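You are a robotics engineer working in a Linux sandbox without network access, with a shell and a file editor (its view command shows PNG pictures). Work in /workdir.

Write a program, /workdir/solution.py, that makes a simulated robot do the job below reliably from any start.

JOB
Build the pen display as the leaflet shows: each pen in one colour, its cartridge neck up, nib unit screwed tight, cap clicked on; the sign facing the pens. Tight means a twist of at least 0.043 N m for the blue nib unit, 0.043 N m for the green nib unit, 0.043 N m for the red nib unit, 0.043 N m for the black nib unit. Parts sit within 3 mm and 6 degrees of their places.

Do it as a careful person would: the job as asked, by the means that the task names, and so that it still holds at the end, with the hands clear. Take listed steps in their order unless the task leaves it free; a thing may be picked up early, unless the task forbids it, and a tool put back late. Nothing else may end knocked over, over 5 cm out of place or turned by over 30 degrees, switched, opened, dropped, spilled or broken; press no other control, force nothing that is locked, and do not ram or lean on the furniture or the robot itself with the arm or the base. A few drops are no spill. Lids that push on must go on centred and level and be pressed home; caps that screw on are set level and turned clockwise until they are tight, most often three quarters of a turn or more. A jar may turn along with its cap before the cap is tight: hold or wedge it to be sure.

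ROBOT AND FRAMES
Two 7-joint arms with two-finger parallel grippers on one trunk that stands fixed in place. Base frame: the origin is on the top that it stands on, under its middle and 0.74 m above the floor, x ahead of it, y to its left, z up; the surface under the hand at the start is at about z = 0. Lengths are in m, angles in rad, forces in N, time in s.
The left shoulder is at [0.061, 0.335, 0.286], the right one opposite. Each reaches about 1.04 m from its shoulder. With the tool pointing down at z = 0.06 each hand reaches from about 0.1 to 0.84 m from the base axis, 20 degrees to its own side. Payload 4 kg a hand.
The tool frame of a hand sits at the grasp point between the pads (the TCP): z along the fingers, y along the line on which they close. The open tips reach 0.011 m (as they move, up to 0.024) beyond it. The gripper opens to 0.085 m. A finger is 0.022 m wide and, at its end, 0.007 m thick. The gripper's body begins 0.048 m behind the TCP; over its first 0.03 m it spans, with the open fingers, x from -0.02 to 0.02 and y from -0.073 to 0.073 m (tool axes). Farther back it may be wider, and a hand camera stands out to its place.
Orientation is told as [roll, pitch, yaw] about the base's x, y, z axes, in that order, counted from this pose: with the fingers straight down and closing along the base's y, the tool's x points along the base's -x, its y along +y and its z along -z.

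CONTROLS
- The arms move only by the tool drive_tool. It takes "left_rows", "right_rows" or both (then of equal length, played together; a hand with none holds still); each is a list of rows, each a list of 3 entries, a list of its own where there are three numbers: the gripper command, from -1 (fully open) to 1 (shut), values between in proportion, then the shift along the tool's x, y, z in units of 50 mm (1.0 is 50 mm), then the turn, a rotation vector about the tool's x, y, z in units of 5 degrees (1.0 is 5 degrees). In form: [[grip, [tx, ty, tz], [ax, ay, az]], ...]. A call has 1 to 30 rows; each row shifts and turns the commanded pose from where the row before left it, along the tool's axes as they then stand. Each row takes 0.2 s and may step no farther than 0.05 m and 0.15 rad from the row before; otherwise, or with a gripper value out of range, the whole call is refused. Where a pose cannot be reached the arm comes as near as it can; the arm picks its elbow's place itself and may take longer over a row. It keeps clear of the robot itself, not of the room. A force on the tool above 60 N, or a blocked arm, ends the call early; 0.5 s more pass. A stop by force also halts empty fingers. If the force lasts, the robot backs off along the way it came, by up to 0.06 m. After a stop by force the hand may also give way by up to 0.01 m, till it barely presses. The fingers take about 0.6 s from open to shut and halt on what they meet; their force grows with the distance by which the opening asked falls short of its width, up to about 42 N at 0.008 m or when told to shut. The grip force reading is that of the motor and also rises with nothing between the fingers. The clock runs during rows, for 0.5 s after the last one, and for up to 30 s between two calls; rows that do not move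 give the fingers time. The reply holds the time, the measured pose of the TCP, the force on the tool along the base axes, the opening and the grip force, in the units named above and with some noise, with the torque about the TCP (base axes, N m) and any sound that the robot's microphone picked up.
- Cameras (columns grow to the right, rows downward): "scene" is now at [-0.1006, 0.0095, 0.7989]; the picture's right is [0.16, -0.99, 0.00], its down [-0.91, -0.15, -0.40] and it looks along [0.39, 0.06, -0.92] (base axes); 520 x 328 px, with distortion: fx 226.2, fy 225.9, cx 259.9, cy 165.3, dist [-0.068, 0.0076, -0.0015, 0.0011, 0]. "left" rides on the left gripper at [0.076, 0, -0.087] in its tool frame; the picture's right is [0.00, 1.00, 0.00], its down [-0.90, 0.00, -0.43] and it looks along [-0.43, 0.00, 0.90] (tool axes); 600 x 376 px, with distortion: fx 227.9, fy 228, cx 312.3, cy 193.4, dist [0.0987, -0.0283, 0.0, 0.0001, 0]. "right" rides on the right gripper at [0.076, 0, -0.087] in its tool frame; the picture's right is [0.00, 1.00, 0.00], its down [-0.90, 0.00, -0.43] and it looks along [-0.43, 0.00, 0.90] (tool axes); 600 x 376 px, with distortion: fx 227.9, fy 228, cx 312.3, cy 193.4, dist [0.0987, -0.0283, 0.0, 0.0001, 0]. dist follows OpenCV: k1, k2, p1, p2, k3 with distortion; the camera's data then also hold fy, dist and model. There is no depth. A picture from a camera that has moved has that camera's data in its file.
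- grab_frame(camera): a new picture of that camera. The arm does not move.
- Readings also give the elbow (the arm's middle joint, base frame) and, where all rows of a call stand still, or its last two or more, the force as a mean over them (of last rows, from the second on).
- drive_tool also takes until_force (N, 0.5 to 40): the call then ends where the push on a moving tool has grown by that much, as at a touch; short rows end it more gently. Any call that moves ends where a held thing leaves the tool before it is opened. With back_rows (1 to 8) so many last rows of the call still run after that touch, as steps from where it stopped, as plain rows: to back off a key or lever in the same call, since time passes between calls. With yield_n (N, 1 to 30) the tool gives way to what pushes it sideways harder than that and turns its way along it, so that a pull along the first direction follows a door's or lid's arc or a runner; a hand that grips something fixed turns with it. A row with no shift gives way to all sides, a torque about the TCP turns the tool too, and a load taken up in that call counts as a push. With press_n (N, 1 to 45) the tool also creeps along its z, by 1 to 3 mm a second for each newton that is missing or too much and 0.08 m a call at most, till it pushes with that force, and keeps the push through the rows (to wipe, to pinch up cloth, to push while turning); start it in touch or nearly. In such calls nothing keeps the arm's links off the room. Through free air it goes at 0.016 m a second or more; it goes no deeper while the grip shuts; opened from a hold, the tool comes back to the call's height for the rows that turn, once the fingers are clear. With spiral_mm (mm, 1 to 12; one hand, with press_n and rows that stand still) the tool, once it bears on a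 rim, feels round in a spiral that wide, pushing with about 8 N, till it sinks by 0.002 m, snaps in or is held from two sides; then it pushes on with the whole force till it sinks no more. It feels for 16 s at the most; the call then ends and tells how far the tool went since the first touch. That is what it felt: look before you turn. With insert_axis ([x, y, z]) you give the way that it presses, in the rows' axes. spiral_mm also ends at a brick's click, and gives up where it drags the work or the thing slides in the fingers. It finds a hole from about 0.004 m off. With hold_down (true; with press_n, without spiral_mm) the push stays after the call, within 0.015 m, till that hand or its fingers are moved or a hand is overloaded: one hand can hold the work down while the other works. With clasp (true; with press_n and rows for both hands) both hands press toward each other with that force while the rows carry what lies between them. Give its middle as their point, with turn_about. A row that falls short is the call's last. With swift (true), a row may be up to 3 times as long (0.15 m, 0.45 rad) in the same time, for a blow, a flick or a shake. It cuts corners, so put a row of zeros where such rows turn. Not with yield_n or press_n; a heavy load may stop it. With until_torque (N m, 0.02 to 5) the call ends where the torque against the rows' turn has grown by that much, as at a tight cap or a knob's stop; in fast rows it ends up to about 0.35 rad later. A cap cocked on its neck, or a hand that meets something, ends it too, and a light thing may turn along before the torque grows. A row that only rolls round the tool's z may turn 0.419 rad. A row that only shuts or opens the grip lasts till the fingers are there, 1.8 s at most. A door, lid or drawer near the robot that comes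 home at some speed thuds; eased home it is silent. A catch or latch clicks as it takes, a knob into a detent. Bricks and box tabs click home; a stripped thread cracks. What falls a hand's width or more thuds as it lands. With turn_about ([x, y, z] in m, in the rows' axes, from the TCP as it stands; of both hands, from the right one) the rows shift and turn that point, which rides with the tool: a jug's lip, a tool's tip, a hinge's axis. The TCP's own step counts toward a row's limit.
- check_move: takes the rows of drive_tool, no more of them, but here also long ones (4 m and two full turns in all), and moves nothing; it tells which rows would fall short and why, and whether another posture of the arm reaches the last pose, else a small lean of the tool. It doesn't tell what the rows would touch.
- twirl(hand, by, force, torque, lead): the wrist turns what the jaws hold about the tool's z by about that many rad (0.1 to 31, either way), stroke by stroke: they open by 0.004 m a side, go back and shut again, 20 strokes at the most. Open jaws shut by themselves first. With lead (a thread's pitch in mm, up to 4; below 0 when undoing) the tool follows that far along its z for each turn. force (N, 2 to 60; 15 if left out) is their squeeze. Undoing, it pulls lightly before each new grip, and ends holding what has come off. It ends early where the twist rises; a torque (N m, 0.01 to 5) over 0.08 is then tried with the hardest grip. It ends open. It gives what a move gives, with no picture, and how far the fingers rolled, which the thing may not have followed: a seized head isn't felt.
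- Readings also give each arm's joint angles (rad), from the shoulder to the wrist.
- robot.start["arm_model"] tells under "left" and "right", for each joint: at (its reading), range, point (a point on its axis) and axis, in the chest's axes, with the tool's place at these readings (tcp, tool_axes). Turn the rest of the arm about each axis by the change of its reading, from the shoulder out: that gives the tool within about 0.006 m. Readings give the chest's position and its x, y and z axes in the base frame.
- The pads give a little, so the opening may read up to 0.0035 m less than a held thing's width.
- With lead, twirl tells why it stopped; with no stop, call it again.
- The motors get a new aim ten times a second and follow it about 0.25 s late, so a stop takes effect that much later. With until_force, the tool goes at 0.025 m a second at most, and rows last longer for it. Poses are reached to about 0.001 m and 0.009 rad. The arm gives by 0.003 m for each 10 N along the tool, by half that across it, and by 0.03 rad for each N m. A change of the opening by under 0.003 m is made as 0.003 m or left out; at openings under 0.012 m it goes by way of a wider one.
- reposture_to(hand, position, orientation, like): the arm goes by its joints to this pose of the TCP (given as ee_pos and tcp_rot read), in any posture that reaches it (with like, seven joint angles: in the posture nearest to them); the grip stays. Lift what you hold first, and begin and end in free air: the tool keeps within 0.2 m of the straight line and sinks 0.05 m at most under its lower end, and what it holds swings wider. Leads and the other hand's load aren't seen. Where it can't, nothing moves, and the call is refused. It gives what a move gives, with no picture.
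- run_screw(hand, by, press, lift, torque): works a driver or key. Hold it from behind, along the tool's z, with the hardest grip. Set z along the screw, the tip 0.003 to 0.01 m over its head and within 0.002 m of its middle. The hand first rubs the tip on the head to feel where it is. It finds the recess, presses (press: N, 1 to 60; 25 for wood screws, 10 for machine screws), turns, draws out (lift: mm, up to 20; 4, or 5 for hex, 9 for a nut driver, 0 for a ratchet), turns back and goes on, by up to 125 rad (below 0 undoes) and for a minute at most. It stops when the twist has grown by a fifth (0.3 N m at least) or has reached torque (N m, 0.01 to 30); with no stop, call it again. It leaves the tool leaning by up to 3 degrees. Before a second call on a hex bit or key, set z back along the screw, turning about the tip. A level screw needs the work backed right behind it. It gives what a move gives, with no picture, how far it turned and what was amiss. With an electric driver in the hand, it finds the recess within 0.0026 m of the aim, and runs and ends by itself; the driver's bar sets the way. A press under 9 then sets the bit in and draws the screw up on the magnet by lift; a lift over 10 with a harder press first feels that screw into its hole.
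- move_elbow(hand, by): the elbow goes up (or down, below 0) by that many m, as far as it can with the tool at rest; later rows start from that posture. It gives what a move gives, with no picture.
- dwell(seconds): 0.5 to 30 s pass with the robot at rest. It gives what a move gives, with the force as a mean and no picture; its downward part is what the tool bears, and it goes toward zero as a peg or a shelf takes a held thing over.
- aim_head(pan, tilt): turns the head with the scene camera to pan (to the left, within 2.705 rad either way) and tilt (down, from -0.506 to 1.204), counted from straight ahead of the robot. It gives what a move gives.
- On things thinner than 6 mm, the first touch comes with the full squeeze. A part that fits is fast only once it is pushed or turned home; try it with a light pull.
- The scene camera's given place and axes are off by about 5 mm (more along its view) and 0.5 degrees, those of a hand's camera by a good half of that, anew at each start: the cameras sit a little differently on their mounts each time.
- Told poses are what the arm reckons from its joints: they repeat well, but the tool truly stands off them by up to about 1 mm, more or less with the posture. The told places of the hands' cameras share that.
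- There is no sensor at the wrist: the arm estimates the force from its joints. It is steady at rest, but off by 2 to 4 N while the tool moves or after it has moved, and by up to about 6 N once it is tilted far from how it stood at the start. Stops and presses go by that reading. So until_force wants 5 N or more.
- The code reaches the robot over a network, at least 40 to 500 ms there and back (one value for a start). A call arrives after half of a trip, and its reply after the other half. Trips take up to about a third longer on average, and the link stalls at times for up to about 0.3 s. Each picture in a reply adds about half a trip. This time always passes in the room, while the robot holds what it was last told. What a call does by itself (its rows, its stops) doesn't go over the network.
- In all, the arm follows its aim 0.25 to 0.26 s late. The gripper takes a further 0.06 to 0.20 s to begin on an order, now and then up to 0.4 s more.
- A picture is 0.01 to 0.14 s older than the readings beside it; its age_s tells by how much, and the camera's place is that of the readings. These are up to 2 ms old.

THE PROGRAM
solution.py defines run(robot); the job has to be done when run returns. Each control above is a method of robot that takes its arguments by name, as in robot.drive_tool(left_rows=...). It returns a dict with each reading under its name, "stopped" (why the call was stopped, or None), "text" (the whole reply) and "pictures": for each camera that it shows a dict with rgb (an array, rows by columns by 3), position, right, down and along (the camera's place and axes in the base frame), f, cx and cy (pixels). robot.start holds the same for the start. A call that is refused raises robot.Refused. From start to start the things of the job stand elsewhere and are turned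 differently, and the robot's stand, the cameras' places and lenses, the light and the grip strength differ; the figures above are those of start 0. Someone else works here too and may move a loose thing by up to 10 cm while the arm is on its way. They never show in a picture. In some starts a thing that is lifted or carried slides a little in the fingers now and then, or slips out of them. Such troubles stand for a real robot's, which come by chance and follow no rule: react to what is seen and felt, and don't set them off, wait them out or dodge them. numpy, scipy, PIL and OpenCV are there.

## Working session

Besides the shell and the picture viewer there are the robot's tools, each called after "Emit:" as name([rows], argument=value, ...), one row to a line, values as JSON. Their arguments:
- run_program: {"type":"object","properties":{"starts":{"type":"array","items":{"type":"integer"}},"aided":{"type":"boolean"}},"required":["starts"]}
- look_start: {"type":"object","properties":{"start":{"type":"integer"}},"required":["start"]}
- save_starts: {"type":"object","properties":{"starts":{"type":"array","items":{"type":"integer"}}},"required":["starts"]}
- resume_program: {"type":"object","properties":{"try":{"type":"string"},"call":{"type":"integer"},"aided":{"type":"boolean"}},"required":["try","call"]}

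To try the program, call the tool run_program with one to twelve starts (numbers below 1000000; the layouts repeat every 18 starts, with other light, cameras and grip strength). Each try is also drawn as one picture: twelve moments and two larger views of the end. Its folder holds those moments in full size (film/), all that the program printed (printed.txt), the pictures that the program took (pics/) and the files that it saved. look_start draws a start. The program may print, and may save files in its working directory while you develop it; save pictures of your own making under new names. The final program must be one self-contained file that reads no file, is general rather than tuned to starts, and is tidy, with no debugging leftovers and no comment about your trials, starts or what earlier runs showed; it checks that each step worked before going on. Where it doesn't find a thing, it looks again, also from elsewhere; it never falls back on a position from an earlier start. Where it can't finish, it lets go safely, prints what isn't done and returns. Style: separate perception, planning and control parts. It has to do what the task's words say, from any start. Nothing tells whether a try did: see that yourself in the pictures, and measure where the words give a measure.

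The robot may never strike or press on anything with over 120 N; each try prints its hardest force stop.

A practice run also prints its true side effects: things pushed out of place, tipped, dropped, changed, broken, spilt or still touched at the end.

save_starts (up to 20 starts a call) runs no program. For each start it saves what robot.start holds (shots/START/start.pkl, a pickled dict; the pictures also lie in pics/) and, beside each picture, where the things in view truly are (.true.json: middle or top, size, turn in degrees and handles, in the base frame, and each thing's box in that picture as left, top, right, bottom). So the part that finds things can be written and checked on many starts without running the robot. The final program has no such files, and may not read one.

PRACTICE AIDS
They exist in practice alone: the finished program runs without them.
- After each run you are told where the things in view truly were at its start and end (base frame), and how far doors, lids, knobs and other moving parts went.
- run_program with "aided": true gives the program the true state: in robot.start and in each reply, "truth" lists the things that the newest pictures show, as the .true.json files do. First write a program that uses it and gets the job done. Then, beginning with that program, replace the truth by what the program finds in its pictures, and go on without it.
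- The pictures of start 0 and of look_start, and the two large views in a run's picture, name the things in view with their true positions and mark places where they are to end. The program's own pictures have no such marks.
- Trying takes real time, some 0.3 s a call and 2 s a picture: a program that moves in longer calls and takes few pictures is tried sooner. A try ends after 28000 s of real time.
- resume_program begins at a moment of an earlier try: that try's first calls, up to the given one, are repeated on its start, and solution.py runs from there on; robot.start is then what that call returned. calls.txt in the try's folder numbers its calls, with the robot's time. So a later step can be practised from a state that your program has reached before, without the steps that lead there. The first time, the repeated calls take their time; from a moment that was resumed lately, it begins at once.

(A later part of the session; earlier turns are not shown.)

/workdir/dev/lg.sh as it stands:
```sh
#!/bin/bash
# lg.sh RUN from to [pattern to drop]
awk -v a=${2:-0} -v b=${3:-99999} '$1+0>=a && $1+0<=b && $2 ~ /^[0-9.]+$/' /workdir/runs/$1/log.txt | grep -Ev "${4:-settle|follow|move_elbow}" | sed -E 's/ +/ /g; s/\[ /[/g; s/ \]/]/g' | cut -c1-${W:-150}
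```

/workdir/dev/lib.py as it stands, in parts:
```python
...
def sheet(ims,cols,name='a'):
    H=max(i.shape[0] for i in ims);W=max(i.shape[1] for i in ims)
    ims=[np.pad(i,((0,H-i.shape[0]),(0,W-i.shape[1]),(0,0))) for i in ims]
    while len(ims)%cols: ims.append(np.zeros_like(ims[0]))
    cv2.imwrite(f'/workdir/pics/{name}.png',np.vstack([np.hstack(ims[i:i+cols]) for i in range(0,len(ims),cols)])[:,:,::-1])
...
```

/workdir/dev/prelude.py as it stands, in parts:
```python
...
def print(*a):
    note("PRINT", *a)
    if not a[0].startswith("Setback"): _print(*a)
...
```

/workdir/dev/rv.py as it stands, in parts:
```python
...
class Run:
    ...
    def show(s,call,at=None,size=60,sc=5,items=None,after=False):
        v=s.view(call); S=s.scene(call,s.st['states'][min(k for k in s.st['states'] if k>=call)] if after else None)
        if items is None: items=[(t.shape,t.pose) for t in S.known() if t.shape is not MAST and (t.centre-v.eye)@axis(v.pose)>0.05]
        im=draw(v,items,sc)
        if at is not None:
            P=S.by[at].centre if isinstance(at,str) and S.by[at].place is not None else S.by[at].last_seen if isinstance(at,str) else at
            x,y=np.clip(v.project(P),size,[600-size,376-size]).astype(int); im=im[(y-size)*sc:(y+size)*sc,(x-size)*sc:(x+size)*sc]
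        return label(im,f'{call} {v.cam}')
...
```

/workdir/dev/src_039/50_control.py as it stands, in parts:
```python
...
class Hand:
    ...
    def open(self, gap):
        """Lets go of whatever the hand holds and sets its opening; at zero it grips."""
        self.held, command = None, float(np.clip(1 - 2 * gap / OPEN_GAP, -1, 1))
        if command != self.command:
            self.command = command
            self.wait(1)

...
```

```bash
cd /workdir; cat dev/src/44_grasps.py
```

```text
STAND_OFF = 75 * MM                     # from how far a hand comes straight up to a part
STATION = np.array([0.33, 0, 0.26])     # where the hands meet, to look at a part or to pass it on
AMPLE = 4 * MM                          # room beside the fingers beyond which more is no better
BOARD_LEEWAY = 38 * MM                  # how far from its first place the peg board may be left
PEG_GAP = 26 * MM


@dataclass(frozen=True, eq=False)
class Grip:
    """A way to hold a part: the tool's pose in the part's frame, and a cost for how far it is from the best way."""
    cost: float
    tool: np.ndarray
    width: float
    opening: float

    def tips(self):
        """Points around the ends of the open fingers, in the part's frame."""
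        return transform(self.tool, [(x, side * (self.opening / 2 + y), fingertip(self.opening))
                                     for x in np.linspace(-11, 11, 5) * MM for y in (0, 7.5 * MM) for side in (-1, 1)])


@dataclass
class Approach:
    """A pose of a hand at a part, to which it comes along its fingers from a pose that stands off."""
    cost: float
    hand: object
    tool: np.ndarray
    stand_off: np.ndarray


@dataclass
class Grasp(Approach):
    """A grip applied to a part where it is, with the room that the fingers have there."""
    grip: Grip
    room: float


@dataclass
class Drag(Approach):
    """A stroke of the shut fingertips that moves a lying part, by rolling or by pushing it."""
    stroke: np.ndarray
    move: np.ndarray
    rolling: bool


def top_grip(kind, extra=0.0, yaw=0.0, pitch=0.0):
    """The tool's pose over a part's upper end, the fingers closing along a direction, and the width that they meet."""
    height = kind.top_grip + extra
    width = kind.width(height, kind.length)
    tips = pose_along(Z * height, -Z, heading(yaw + np.pi / 2)) @ turn(Y * pitch)
    return tips @ shift(-Z * fingertip(width)), width


def yaws_of(kind):
    """The turns about its axis at which a part presents itself alike to the fingers."""
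    return np.linspace(0, 2 * np.pi, kind.flats or 12, endpoint=False)


def upright_in_hand(place):
    """Whether a part at a place in the fingers points its lower end away from the hand."""
    return axis(place)[2] < -np.cos(42 * DEG) and abs(axis(place)[1]) < 0.25


def takeover(kind, place, gap):
    """The other hand's pose, in the holding tool's frame, for taking a part by its upper end; None without room."""
    holder = [Thing('gripper', gripper(round(gap / MM)), np.eye(4)), Thing('wrist', WRIST, np.eye(4))]
    for extra in np.array([0, 2, 4, 6]) * MM:
        tool, width = top_grip(kind, extra, np.pi / 2)
        tool = pose_along(origin(place), axis(place), Y) @ tool
        poses = [tool @ shift(-Z * back) for back in (0, 0.02)]
        points = np.vstack([swept(poses, tool_points(round(width / MM) + more, True)) for more in (0, 14)])
        if clearance(points, holder, 2.5 * MM) > 2.4 * MM:
            return tool
    return None


@functools.cache
def top_grips(kind):
    """The ways to take a part by its upper end. Leaning ones serve where an upright hand can't reach."""
    spares = (30, 14) if kind is SIGN else (14, 8)
    return [Grip(extra / 4 + abs(pitch) / 12 + spares.index(spare), *top_grip(kind, extra * MM, yaw, pitch * DEG),
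                 kind.width(kind.top_grip, kind.length) + spare * MM)
            for extra, yaw, pitch, spare in itertools.product((0, 4), yaws_of(kind), range(-36, 37, 12), spares)]


@functools.cache
def side_grips(kind):
    """The ways to pinch a part from the side, its frame's x pointing down. The best leave its upper end free."""
    grips, best = [], min(kind.top_grip - 14 * MM, kind.length / 2)
    heights = best + np.array([0, -3, -6, -10, -16, 3, 8, 14, 20, 27]) * MM
    for height, pitch, depth, flip in itertools.product(heights, (0, 15, -15, 30, -30), (6, 3.5, 1.5), (1, -1)):
        width = kind.width(height - 11 * MM, height + 11 * MM)
        if not -3 * MM < height < kind.length - 3 * MM or (depth == 1.5) != (width < 8 * MM) or width < 6 * MM:
            continue
        tool = (pose_along(Z * height, X, flip * Z) @ turn(Y * pitch * DEG)
                @ shift(Z * (depth * MM - fingertip(width))))
        blocking = takeover(kind, inverse(shift(Z * 2 * MM) @ tool), width) is None
        cost = abs(height - best) / (10 * MM) + abs(pitch) / 20 + (depth == 3.5) + 6 * blocking
        for roll, spare, aside in itertools.product((0, 15, -15, 30, -30), (16, 11, 7), (0, 2.5, -2.5)):
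            if spare > 7 or not aside:
                grips.append(Grip(cost + abs(roll) / 15 + (16 - spare) / 6 + abs(aside) / 3,
                                  turn(Z * roll * DEG) @ tool @ shift(Y * aside * MM), width, width + spare * MM))
    return grips


def crowding(room):
    """The cost of leaving the fingers little room."""
    return 0.5 * ((AMPLE - room) / MM) ** 2


def rough_grasps(kind, pose, things, most=np.inf):
    """Grips on a part, judged by the room at the fingertips alone: least cost, own cost, grip and tool pose."""
    frames = [(pose, top_grips(kind))]
    if axis(pose)[2] < 0.8 and kind is not SIGN:
        frames.append((pose_along(origin(pose), axis(pose), -Z), side_grips(kind)))
    options = []
    for frame, grips in frames:
        grips = [grip for grip in grips if grip.cost < most]
        tools, tips = frame @ [grip.tool for grip in grips], transform(frame, [grip.tips for grip in grips])
        rooms = clearances(tips.reshape(-1, 3), things, AMPLE).reshape(len(grips), -1).min(1)
        rooms = np.minimum(rooms, tips[..., 2].min(1) + 1.5 * MM)
        tilts = np.arccos(np.clip(-tools[:, 2, 2], -1, 1)) / DEG
        costs = [grip.cost for grip in grips] + np.maximum(tilts - 15, 0) / 15
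        options += [(costs[i] + crowding(rooms[i]), costs[i], grips[i], tools[i])
                    for i in np.flatnonzero((rooms > 0) & (tilts < 50))]
    return sorted(options, key=lambda option: option[0])


def room_for(tool, grip, things):
    """How far the fingers stay from other things as they come in and close."""
    wide, shut = (tool_points(round(gap / MM), True) for gap in (grip.opening, grip.width))
    room = AMPLE
    for points, back in ((wide, 0), (shut, 0), (wide, 0.012), (wide, 0.03), (wide, 0.05)):
        points = transform(tool @ shift(-Z * back), points)
        room = clearance(points, things, min(room, points[:, 2].min() + 1.5 * MM))
        if room < 0:
            break
    return room


def column(hand):
    """The base and the upper arm of a parked hand, as an obstacle."""
    return Thing('column', COLUMN, shift(hand.arm.shoulder * [1, 1, 0]))


def stand_off(hand, tool, gap, things):
    """The nearest pose behind a tool's pose that is free enough to travel to; None if there is none."""
    body = tool_points(round(gap / MM), False)
    if clearance(transform(tool, body), [column(hand.other)], MARGIN) < MARGIN:
        return None
    for back in STAND_OFF + np.arange(4) * 25 * MM:
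        pose = tool @ shift(-Z * back)
        room = clearance(transform(pose, body), things + [column(hand.other)], MARGIN)
        if room < 2 * MM or hand.arm.ease(pose) < 0:
            break
        if room == MARGIN:
            return pose
    return None


def effort(hand, tool):
    """The cost of working at a pose with a hand, which should keep to its own side and off the other arm's base."""
    apart = np.linalg.norm((origin(tool) - hand.other.arm.shoulder)[:2])
    return awkwardness(hand, tool) + 20 * max(-hand.side * origin(tool)[1], 0) + 100 * max(0.16 - apart, 0)


def repeats(tool, tried):
    """How often a pose much like this one has been tried."""
    return sum(np.abs(tool - other)[:3, :3].max() < 0.2 and distance(tool, other) < 8 * MM for other in tried)


def bar(found):
    """The cost that an approach has to beat to be among the best few."""
    return found[5].cost if len(found) > 5 else np.inf


def seat_yaws(kind):
    return [0.0] if kind is SIGN else yaws_of(kind)


def can_seat(hand, kind, seat, place):
    """Whether a hand can bring a part at a place in its fingers to a seat."""
    return any(awkwardness(hand, seat @ turn(Z * yaw) @ inverse(place)) < np.inf for yaw in seat_yaws(kind))


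def plan_grasps(hands, part, seat, things, tried=()):
    """The best few ways to pick a part up on its way to a seat, the best first."""
    kind, found = part.kind, []
    near = [thing for thing in things if np.linalg.norm(thing.centre - part.centre) < thing.shape.radius + 0.3]
    takers = [hand.other for hand in hands if can_seat(hand.other, kind, seat, inverse(top_grip(kind)[0]))]
    for least, cost, grip, tool in rough_grasps(kind, part.pose, near):
        if least > bar(found):
            break
        able = [hand for hand in hands if least + effort(hand, tool) < bar(found)]
        if not able or (room := room_for(tool, grip, near)) < 0:
            continue
        for hand in able:
            if (outer := stand_off(hand, tool, grip.opening, near + [part])) is not None:
                place = inverse(grip.tool)
                direct = can_seat(hand, kind, seat, place) if upright_in_hand(place) else hand.other in takers
                total = cost + crowding(room) + effort(hand, tool) + 3 * repeats(tool, tried) + 8 * (not direct)
                total += constraint(hand, seat @ grip.tool) if kind is SIGN else 0
                found.append(Grasp(total, hand, tool, outer, grip, room))
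        found.sort(key=lambda grasp: grasp.cost)
    return found[:12]


def gripped(place, kind, gap, sense=1):
    """A part's place once the fingers have closed and turned its flats to them.

    A barrel that keeps the fingers wider than its flats do sits turned between them, in one sense or the other.
    """
    place = pose_along(origin(place) * [1, 0, 1], axis(place) * [1, 0, 1], Y if place[1, 0] > 0 else -Y)
    twist = np.interp(gap / MM, [17.4, 18.2, 19, 19.3], [0, 9, 16, 30]) * DEG if kind is BARREL else 0
    return place @ turn(Z * sense * twist)


def drag_moves(hands, part, things):
    """Level shifts along or across a lying part that lead, by one or two, to where it is easier to grasp."""
    def slides(start, line, lengths):
        for way in (line, -line):
            for length in range(4, lengths[-1] + 1, 4):
                if clearance(body + start + length * MM * way, things, AMPLE) < leeway:
                    break
                if length in lengths:
                    yield length * MM * way

    def cost_after(*moves):
        least = np.inf
        for cost, _, _, tool in rough_grasps(part.kind, shift(sum(moves)) @ part.pose, things, 2.5)[:12]:
            if cost + 1 < least:
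                least = min(least, cost + min(effort(hand, tool) for hand in hands))
        return least + sum(2 + np.linalg.norm(move) / (30 * MM) for move in moves)

    body = transform(part.pose, part.shape.hull(4 * MM))
    body = body[body[:, 2] > body[:, 2].min() + 5 * MM]
    leeway, options = min(clearance(body, things, AMPLE), 0) - 0.7 * MM, []
    yaw = np.arctan2(axis(part.pose)[1], axis(part.pose)[0])
    lengths = ((12, 20, 32, 48, 68, 96), (8, 12, 16, 24, 36, 52))
    for quarter, askew in ((0, 0), (0, 12), (0, -12), (1, 0), (1, 20), (1, -20)):
        first, second = (heading(yaw + angle * DEG) for angle in (90 * quarter + askew, 90 - 90 * quarter))
        for move in slides(0, first, lengths[quarter]):
            cost = cost_after(move)
            if cost > 8:
                cost = min([cost] + [cost_after(move, more) for more in slides(move, second, lengths[1 - quarter])])
            options.append((cost + abs(askew) / 12, move))
    return sorted((option for option in options if option[0] < np.inf), key=lambda option: option[0])


class Face:
    """The end of the shut fingers, turned for a stroke: its frame has x ahead and z down, and leans away."""

    def __init__(self, ahead, quarter, lean, sway):
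        self.cost = lean / 20 + abs(sway) / 15
        self.frame = pose_along(np.zeros(3), -Z, ahead) @ turn(-Y * lean * DEG) @ turn(X * sway * DEG)
        self.tool = self.frame @ turn(Z * quarter * 90 * DEG) @ shift(-Z * fingertip(0))
        self.half_length, half_width = np.roll([11 * MM, 7.5 * MM], quarter)
        self.lowest = -np.sign(self.frame[2, 1].round(3)) * half_width


def rolls(part, move, face):
    """Ways to roll a part sideways under the fingertips, as far as their end is long: cost, tool, stroke and move."""
    low, high, radius, *_ = max(part.kind.profile, key=lambda section: section[2] + (section[1] - section[0]) / 20)
    ahead, (forward, sideways, _) = unit(move), face.frame[:3, :3].T
    middle = transform(part.pose, Z * (low + high) / 2 * MM)
    contact = middle + radius * MM * unit(np.cross(forward, np.cross(Z, ahead)))
    for length, aside in itertools.product(np.array([19, 13, 9, 5]) * MM, np.array([0, 5, -5]) * MM):
        if length < 2 * face.half_length and abs(ahead @ axis(part.pose)) < 0.1:
            rolled = min(length - 1 * MM, np.linalg.norm(move))
            place = contact + (face.half_length - length) * forward + (aside - face.lowest) * sideways
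            yield (abs(aside) / (8 * MM) + 3 * (np.linalg.norm(move) / rolled - 1), shift(place) @ face.tool,
                   rolled * (ahead + forward), rolled * ahead)


def lead(points, ahead, part):
    """How far some points can go in a direction before the first of them meets a part."""
    local = inverse(part.pose)
    return 100 * (part.shape.cast(transform(local, part.centre - 100 * ahead), transform(local, points))[1].min() - 1)


def pushes(part, move, face):
    """Ways to push a part from behind with the fingertips: cost, tool, stroke and move.

    A push is the better, the less the place of the contact depends on the fingers' exact height.
    """
    ahead, fingers = unit(move), tool_points(0, True)
    fingers = transform(face.tool, fingers[fingers[:, 2] > 0])
    top = transform(part.pose, part.shape.hull(2 * MM))[:, 2].max()
    for depth, aside in itertools.product((14, 11, 8, 6), (0, 3, -3, 6, -6)):
        place = part.centre - 0.08 * ahead + aside * MM * np.cross(Z, ahead)
        place[2] = max(top - depth * MM, 3 * MM) - fingers[:, 2].min()
        soonest, latest = (lead(fingers + place + rise * MM * Z, ahead, part) for rise in (-1, 3))
        if latest < min(soonest + 12 * MM, 0.1):
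            cost = abs(aside) / 4 + (14 - depth) / 4 + (latest - soonest) / (4 * MM)
            tool = shift(place + (soonest - 2.5 * MM) * ahead) @ face.tool
            yield cost, tool, move + (latest - soonest + 3.5 * MM) * ahead, move


def room_along(tool, stroke, sinking, things):
    """How far the shut fingers stay from other things as they come in, make a stroke and leave."""
    room, points = AMPLE, tool_points(0, True)
    for depths, group in (((sinking,), points[points[:, 2] > -25 * MM][::3]), ((sinking, -0.02, -0.05), points)):
        poses = [shift(share * stroke) @ tool @ shift(Z * depth) for depth in depths for share in np.linspace(0, 1, 5)]
        if room > 0:
            room = clearance(swept(poses, group), things, room)
    return room


def plan_drags(hands, part, things, tried):
    """The best few ways to bring a hemmed-in part into the open, the best first."""
    near = [thing for thing in things if np.linalg.norm(thing.centre - part.centre) < thing.shape.radius + 0.35]
    options, found = [], []
    for later, wanted in drag_moves(hands, part, near)[:12]:
        for turns in itertools.product(range(4), (0, 20, 35), (0, 12, -12, 25, -25)):
            face = Face(unit(wanted), *turns)
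            options += [(later + face.cost + effort(hand, shift(part.centre) @ face.tool), hand, wanted, face)
                        for hand in hands]
    for least, hand, wanted, face in sorted(options, key=lambda option: option[0]):
        if least >= bar(found):
            break
        ways = [(*way, method is rolls) for method in (pushes, rolls) for way in method(part, wanted, face)]
        for cost, tool, stroke, move, rolling in ways:
            cost += least + 3 * repeats(tool, tried)
            if cost < bar(found) and (room := room_along(tool, stroke, 2 * MM * rolling, near)) > 0.5 * MM:
                outers = [stand_off(hand, end, 0, near) for end in (tool, shift(stroke) @ tool)]
                if all(outer is not None for outer in outers) and hand.arm.ease(shift(stroke) @ tool) > 0:
                    found.append(Drag(cost + crowding(room) / 2, hand, tool, outers[0], stroke, move, rolling))
                    found.sort(key=lambda drag: drag.cost)
    return found[:8]


def rides(part, board):
    """Whether a part rests on the peg board, and so moves with it."""
    return board.clearance(np.array([[*part.centre[:2], BOARD_TOP / 2]]))[0] < 0


def board_moves(part, board, home, things):
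    """Shifts that take the peg board away from a part, the most helpful first.

    They leave the board near its home, and shove no other part into a corner.
    """
    def gap(body, move):
        return min(board.clearance(body - move).min(), 0.05)

    fixed, options = [thing for thing in things if thing.kind is None], []
    own, *lying = [transform(thing.pose, thing.shape.hull(4 * MM)) for thing in [part] + things
                   if thing.kind and not rides(thing, board)]
    outline = transform(board.pose, BOARD.hull(8 * MM))
    leeway = min(clearance(outline, fixed, 8 * MM), 5 * MM)
    for angle, length in itertools.product(np.arange(0, 360, 22.5) * DEG, (20, 30, 40)):
        move = heading(yaw_of(board.pose) + angle) * length * MM
        shoved = [body + move for body in lying if gap(body, move) < min(gap(body, 0), 3 * MM) - 1 * MM]
        if (np.linalg.norm(origin(board.pose) + move - origin(home)) < BOARD_LEEWAY
                and gap(own, move) > gap(own, 0) + 12 * MM
                and clearance(np.vstack([outline + move / 2, outline + move]), fixed, 8 * MM) >= leeway
                and all(clearance(body, fixed, 0.02) == 0.02 for body in shoved)):
            options.append((12 * MM * len(shoved) - gap(own, move), move))
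    return [move for _, move in sorted(options, key=lambda option: option[0])]


def plan_board_shifts(hands, part, board, home, things):
    """Ways to slide the peg board, by one of its pegs, away from a part that lies beside it; the best first."""
    grip, found = Grip(0, np.eye(4), PEG_WIDTH + 2 * AMPLE, PEG_GAP), []
    staying = [thing for thing in things + [part] if not (thing.kind and rides(thing, board))]
    moves = board_moves(part, board, home, things + [column(hand) for hand in hands])
    pegs = [(peg, short) for row, short in zip(ROWS, (False, True)) for peg in row]
    for (rank, move), (peg, short), yaw in itertools.product(enumerate(moves[:3]), pegs, yaws_of(BARREL)):
        top = transform(board.pose, peg + (BOARD_TOP + (3 if short else 4) * MM) * Z)
        tool = pose_along(top, -Z, heading(yaw)) @ shift(-Z * fingertip(PEG_WIDTH))
        cost = rank + 1.5 * short + np.linalg.norm(np.cross(top - origin(board.pose), unit(move))) / (30 * MM)
        hand = min(hands, key=lambda hand: effort(hand, tool))
        cost += max(effort(hand, end) for end in (tool, shift(move) @ tool))
        if (cost < bar(found) and room_for(tool, grip, things + [part, board]) > 2.5 * MM
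                and all(room_for(shift(share * move) @ tool, grip, staying) > 2.5 * MM for share in (0.5, 1))
                and (outer := stand_off(hand, tool, PEG_GAP, things)) is not None):
            found.append(Drag(cost, hand, tool, outer, move, move, False))
            found.sort(key=lambda drag: drag.cost)
    return found[:8]


def showing(hand):
    """The pose in which a hand holds its part out at the station for the other hand's camera."""
    return pose_along(STATION, [0, -hand.side, -1], X) @ shift(-origin(hand.held.place))


def offering(hand):
    """The pose in which a hand that holds a part from the side points it at the other hand."""
    place = hand.held.place
    lean = np.arccos(-axis(place)[2]) / 2
    inward = np.array([0, -hand.side * np.sin(lean), -np.cos(lean)])
    return pose_along(STATION, inward, np.sign(axis(place)[0]) * Z) @ shift(-origin(place))


def corner_first(seat, side, tilt, across, along, height):
    """A pose of the sign that is tilted about a lower corner and shifted from its seat; in degrees and millimetres."""
    corner = side * Y * SIGN.shape(*SIGN.colours).high[1]
    return (seat @ shift(corner + np.array([across, side * along, height]) * MM) @ turn(-side * X * tilt * DEG)
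            @ shift(-corner))


def seatings(hands, kind, seat, place, opening, things):
    """The hands, and the turns about its axis, with which a part at a place in the fingers can be brought to a seat."""
    options = []
    for hand, yaw in itertools.product(hands, seat_yaws(kind)):
        tool = seat @ turn(Z * yaw) @ inverse(place)
        room = clearance(transform(tool, tool_points(round(opening / MM), True)), things, 20 * MM)
        cost = max(awkwardness(hand, shift(Z * rise) @ tool) for rise in (0, 0.08)) + (20 - room / MM) / 8
        if room > 2 * MM and cost < np.inf:
            options.append((cost + 5 * distance(hand.pose, tool), hand, yaw))
    return [option[1:] for option in sorted(options, key=lambda option: option[0])]


def free_places(hand, things):
    """Poses of the tool that bring its part to rest on a clear bit of the table, the nearest first."""
    part = hand.held
    along = Z if upright_in_hand(part.place) else X
    level = pose_along(np.zeros(3), along, Y) @ inverse(pose_along(origin(part.place), axis(part.place), Y))
    level = level if level[2, 2] < 0 else turn(X * np.pi) @ level
    hull = transform(level @ part.place, part.shape.hull(4 * MM))
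    level = shift(-np.r_[hull.mean(0)[:2], hull[:, 2].min()]) @ level
    spots = np.mgrid[0.16:0.45:0.02, -0.5:0.51:0.02, :1].reshape(3, -1).T
    room = clearances(spots + 5 * MM * Z, things, 0.075)
    ease = np.array([hand.arm.ease(pose_along(spot, -Z, X)) for spot in spots])
    costs = np.linalg.norm(spots - origin(hand.pose), axis=1) + 20 * (0.075 - room) + 10 * np.maximum(0.04 - ease, 0)
    tools = [shift(spot) @ turn(Z * yaw) @ level for spot in spots[np.argsort(costs)[:24:3]] for yaw in yaws_of(BARREL)]
    body = np.vstack([tool_points(round(hand.gap / MM) + 12, False), transform(part.place, part.shape.hull(4 * MM))])
    return [tool for tool in tools
            if awkwardness(hand, tool) < 2 and clearance(transform(tool, body), things, 0.01) > 0.005]
```

```bash
cd /workdir; export OMP_NUM_THREADS=1 OPENBLAS_NUM_THREADS=1; ls runs/039_start220 | head; sed -n 720,728p runs/039_start220/calls.txt | cut -c1-400; W=200 dev/lg.sh 039_start220 1405 1560 | head -60; python - <<'E'
exec(open('/workdir/dev/rv.py').read().split("if __name__")[0])
r=Run('039_start220')
ks=[k for k in sorted(r.V) if 705<=k<=800]
print(ks)
sheet([r.show(c,'red nib unit',sc=4,size=55) for c in ks[:12]],4)
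E
```

```text
calls.txt
film
film.png
log.txt
pics
printed.txt
solution.py
state.pkl
720 1170.8 s drive_tool
721 1171.7 s drive_tool
722 1172.6 s drive_tool
723 1173.6 s drive_tool
724 1174.5 s drive_tool
725 1178.0 s drive_tool
726 1179.3 s drive_tool
727 1181.4 s drive_tool
728 1183.0 s drive_tool
1414 2296.8 PRINT Setback: the fingers met something on the way to the red nib unit.
1414 2296.8 == red nib unit 14
1424 2315.0 confirm red nib unit 2 0.67 True at [404.17 -572.93 6.11] tilt 100
1425 2315.0 take red nib unit right 3.12 3.91 2.80 33.20
1450 2348.4 PRINT Setback: the fingers met something on the way to the red nib unit.
1450 2348.4 == black nib unit 7
1451 2351.4 ! left reposture_to []
1454 2357.9 ! right reposture_to []
1463 2373.4 confirm black nib unit 2 0.16 False at [417.35 -402.18 11.48] tilt 86
1482 2398.5 found black nib unit 0.36 at [358.56 -584.84 7.18] tilt 100
1482 2398.5 PRINT Setback: the black nib unit was not where it had been seen.
1482 2398.5 == black nib unit 8
1492 2419.3 confirm black nib unit 2 0.52 True at [357.53 -585.34 6.25] tilt 102
1493 2419.3 take black nib unit right 11.48 2.58 10.45 28.40
1499 2428.5 shut 12.10 12.40 [0.43 -0.69 -0.34]
1500 2430.1 == black nib unit 9
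1506 2442.6 == black nib unit 10
1511 2451.3 ! check left hand would fall short: row 19 (row 19: the arm would meet the robot's body; short by 0.016 m and 0.07 rad; another posture of the arm reaches the last pose)
1512 2451.3 ! check left hand would fall short: row 19 (row 19: the arm would meet the robot's body; short by 0.019 m and 0.087 rad; another posture of the arm reaches the last pose)
1513 2451.3 ! check left hand would fall short: row 19 (row 19: the arm would meet the robot's body; short by 0.018 m and 0.087 rad; another posture of the arm reaches the last pose)
1514 2451.3 ! check left hand would fall short: row 19 (row 19: the arm would meet the robot's body; short by 0.018 m and 0.087 rad; another posture of the arm reaches the last pose)
1522 2467.1 confirm black nib unit 2 0.65 True at [188.2 60.85 6.63] tilt 100
1524 2468.9 take black nib unit left 0.07 4.00 0.00 33.20
1530 2477.3 shut 17.20 17.20 [0.12 -0.94 -1.16]
1531 2478.9 == black nib unit 11
1537 2487.4 inspect black nib unit 0.71 d[0.92 0.18 1.01] r[0. 0.62 -0.17] at [356.1 -1.02 259.06] tilt 89
1549 2504.9 shut 12.10 12.40 [-0.73 -0.04 0.09]
1551 2507.7 == black nib unit 12
1560 2520.5 inspect black nib unit 0.74 d[-0.71 0.1 -0.35] r[0.33 -0.07 0.] at [330.06 -18.96 278.54] tilt 45
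[714, 718, 733, 737, 741, 746, 752, 757, 769, 773, 777, 782, 791, 795]
```

View /workdir/pics/a.png

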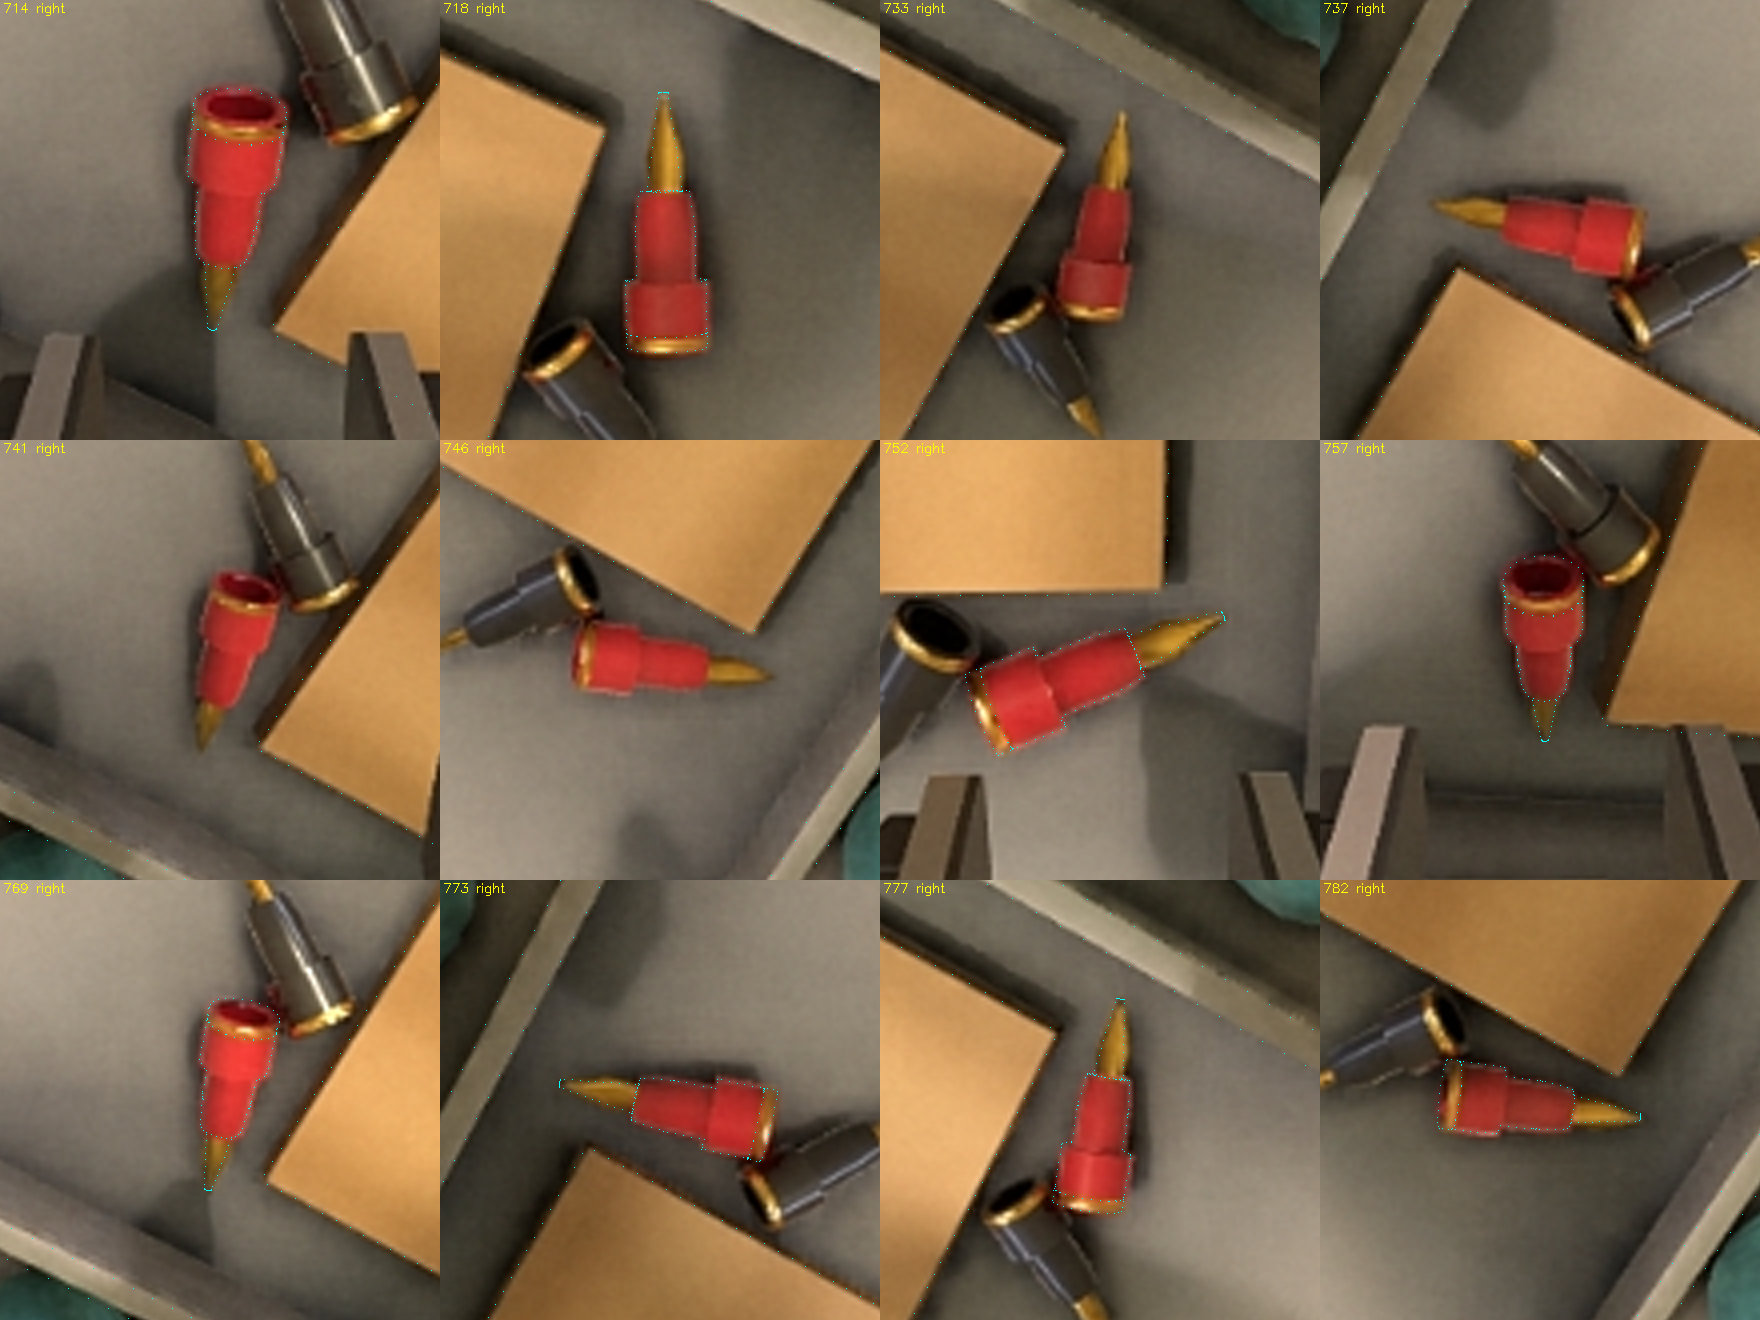

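```bash
cd /workdir; W=200 dev/lg.sh 039_start220 1560 1720 | head -50
```

```text
1560 2520.5 inspect black nib unit 0.74 d[-0.71 0.1 -0.35] r[0.33 -0.07 0.] at [330.06 -18.96 278.54] tilt 45
1564 2525.3 inspect2 0.70 d[0. 1.28 -0.01] r[-1.24 -0. -0.01] d[0.31 0. -0.09] r[-0. -0.17 0.01]
1570 2533.2 barrel 0.98 [-0.4 0.45 -0.04]
1570 2533.2 hover right [0.71 -0.57 -0.12]
1570 2533.2 own view 0.76 [1.96 -1.14] d[1.04 1.23 -0.36] r[-0.19 0.03 0.]
1575 2540.0 lowered black nib unit [0. 0. 0.] [-0.01 0.33 5.93]
1577 2542.5 == black nib unit 13
1581 2545.7 barrel 0.61 [-0.97 0.58 -0.]
1581 2545.7 hover right [-0.6 0.41 0.16]
1588 2619.0 twirl 14.66 None 19.20 [1.24 -0.03 2.13]
1589 2657.2 twirl 4.45 the twist at the wrist rose to the torque asked for 19.20 [1.04 0.37 1.13]
1590 2669.1 twirl 0.21 the twist at the wrist rose to the torque asked for 19.20 [0.74 0.27 1.03]
1591 2670.6 == red nib unit 15
1602 2686.5 confirm red nib unit 2 0.73 True at [403.62 -573.21 5.63] tilt 98
1606 2697.1 take red nib unit right 3.75 3.16 0.30 33.20
1612 2706.2 shut 17.20 17.20 [-0.51 0.16 0.91]
1613 2708.6 == red nib unit 16
1619 2717.8 inspect red nib unit 0.52 d[-0.8 0.16 -1.9] r[-0.03 -1.6 0.27] at [354.81 -1.53 259.23] tilt 91
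1632 2738.0 shut 12.40 12.40 [-0.4 0.33 0.29]
1634 2741.6 == red nib unit 17
1643 2753.1 inspect red nib unit 0.74 d[-0.41 -0.02 -0.91] r[-0.2 -0.63 0.] at [330.55 19.42 278.28] tilt 45
1647 2757.8 inspect2 0.62 d[0. -0.08 -0.] r[0.26 0. 0.] d[0.28 0. -0.08] r[0. -0.22 -0.]
1653 2766.2 barrel 0.59 [-0.64 -0.09 0.]
1653 2766.2 hover left [-0.25 1.47 0.06]
1653 2766.2 own view 0.80 [0.01 3.26] d[-2.47 0. 0.06] r[0.65 -4.2 0.01]
1659 2775.5 inspect red nib unit 0.75 d[-0.13 -0.12 -0.32] r[0.02 0.51 0.01] at [330.04 18.19 277.51] tilt 45
1663 2780.3 inspect2 0.61 d[0. -0.12 -0.] r[0.46 0. 0.01] d[0.14 0. -0.04] r[0. -0.44 -0.01]
1669 2788.1 barrel 0.58 [-0.93 -0.1 0.02]
1669 2788.1 hover left [-0.26 0.28 -0.14]
1669 2788.1 own view 0.80 [-0.2 2.75] d[-2.14 -0.13 0.15] r[0.46 -3.75 0.01]
1674 2795.1 lowered red nib unit [0. 0. 0.] [0.61 -0.57 4.94]
1676 2797.7 == red nib unit 18
1680 2800.0 barrel 0.73 [-0.68 0.09 0.]
1680 2800.0 hover left [-0.11 0.37 0.]
1687 2872.5 twirl 17.98 None 19.20 [0.11 -1.35 0.86]
1688 2896.0 twirl 1.55 the twist at the wrist rose to the torque asked for 19.60 [1.21 -0.45 0.26]
1689 2907.4 twirl 0.04 the twist at the wrist rose to the torque asked for 19.60 [1.31 -0.25 0.16]
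1690 2908.9 == check 5
1705 2932.8 seated blue nib unit 0.50 [0.74 0.16 2.36] 0.30
1705 2932.8 seated green nib unit 0.52 [0.32 0.41 -0.11] 0.99
1705 2932.8 seated red nib unit 0.58 [-0.17 0.56 1.27] 0.86
1705 2932.8 seated black nib unit 0.70 [0.1 0.84 -0.93] 1.14
1705 2932.8 == black cap 1
1714 2946.5 confirm black cap 2 0.47 True at [334.4 -445.72 36.05] tilt 0
1715 2946.5 take black cap right 0.01 4.00 0.00 31.50
```

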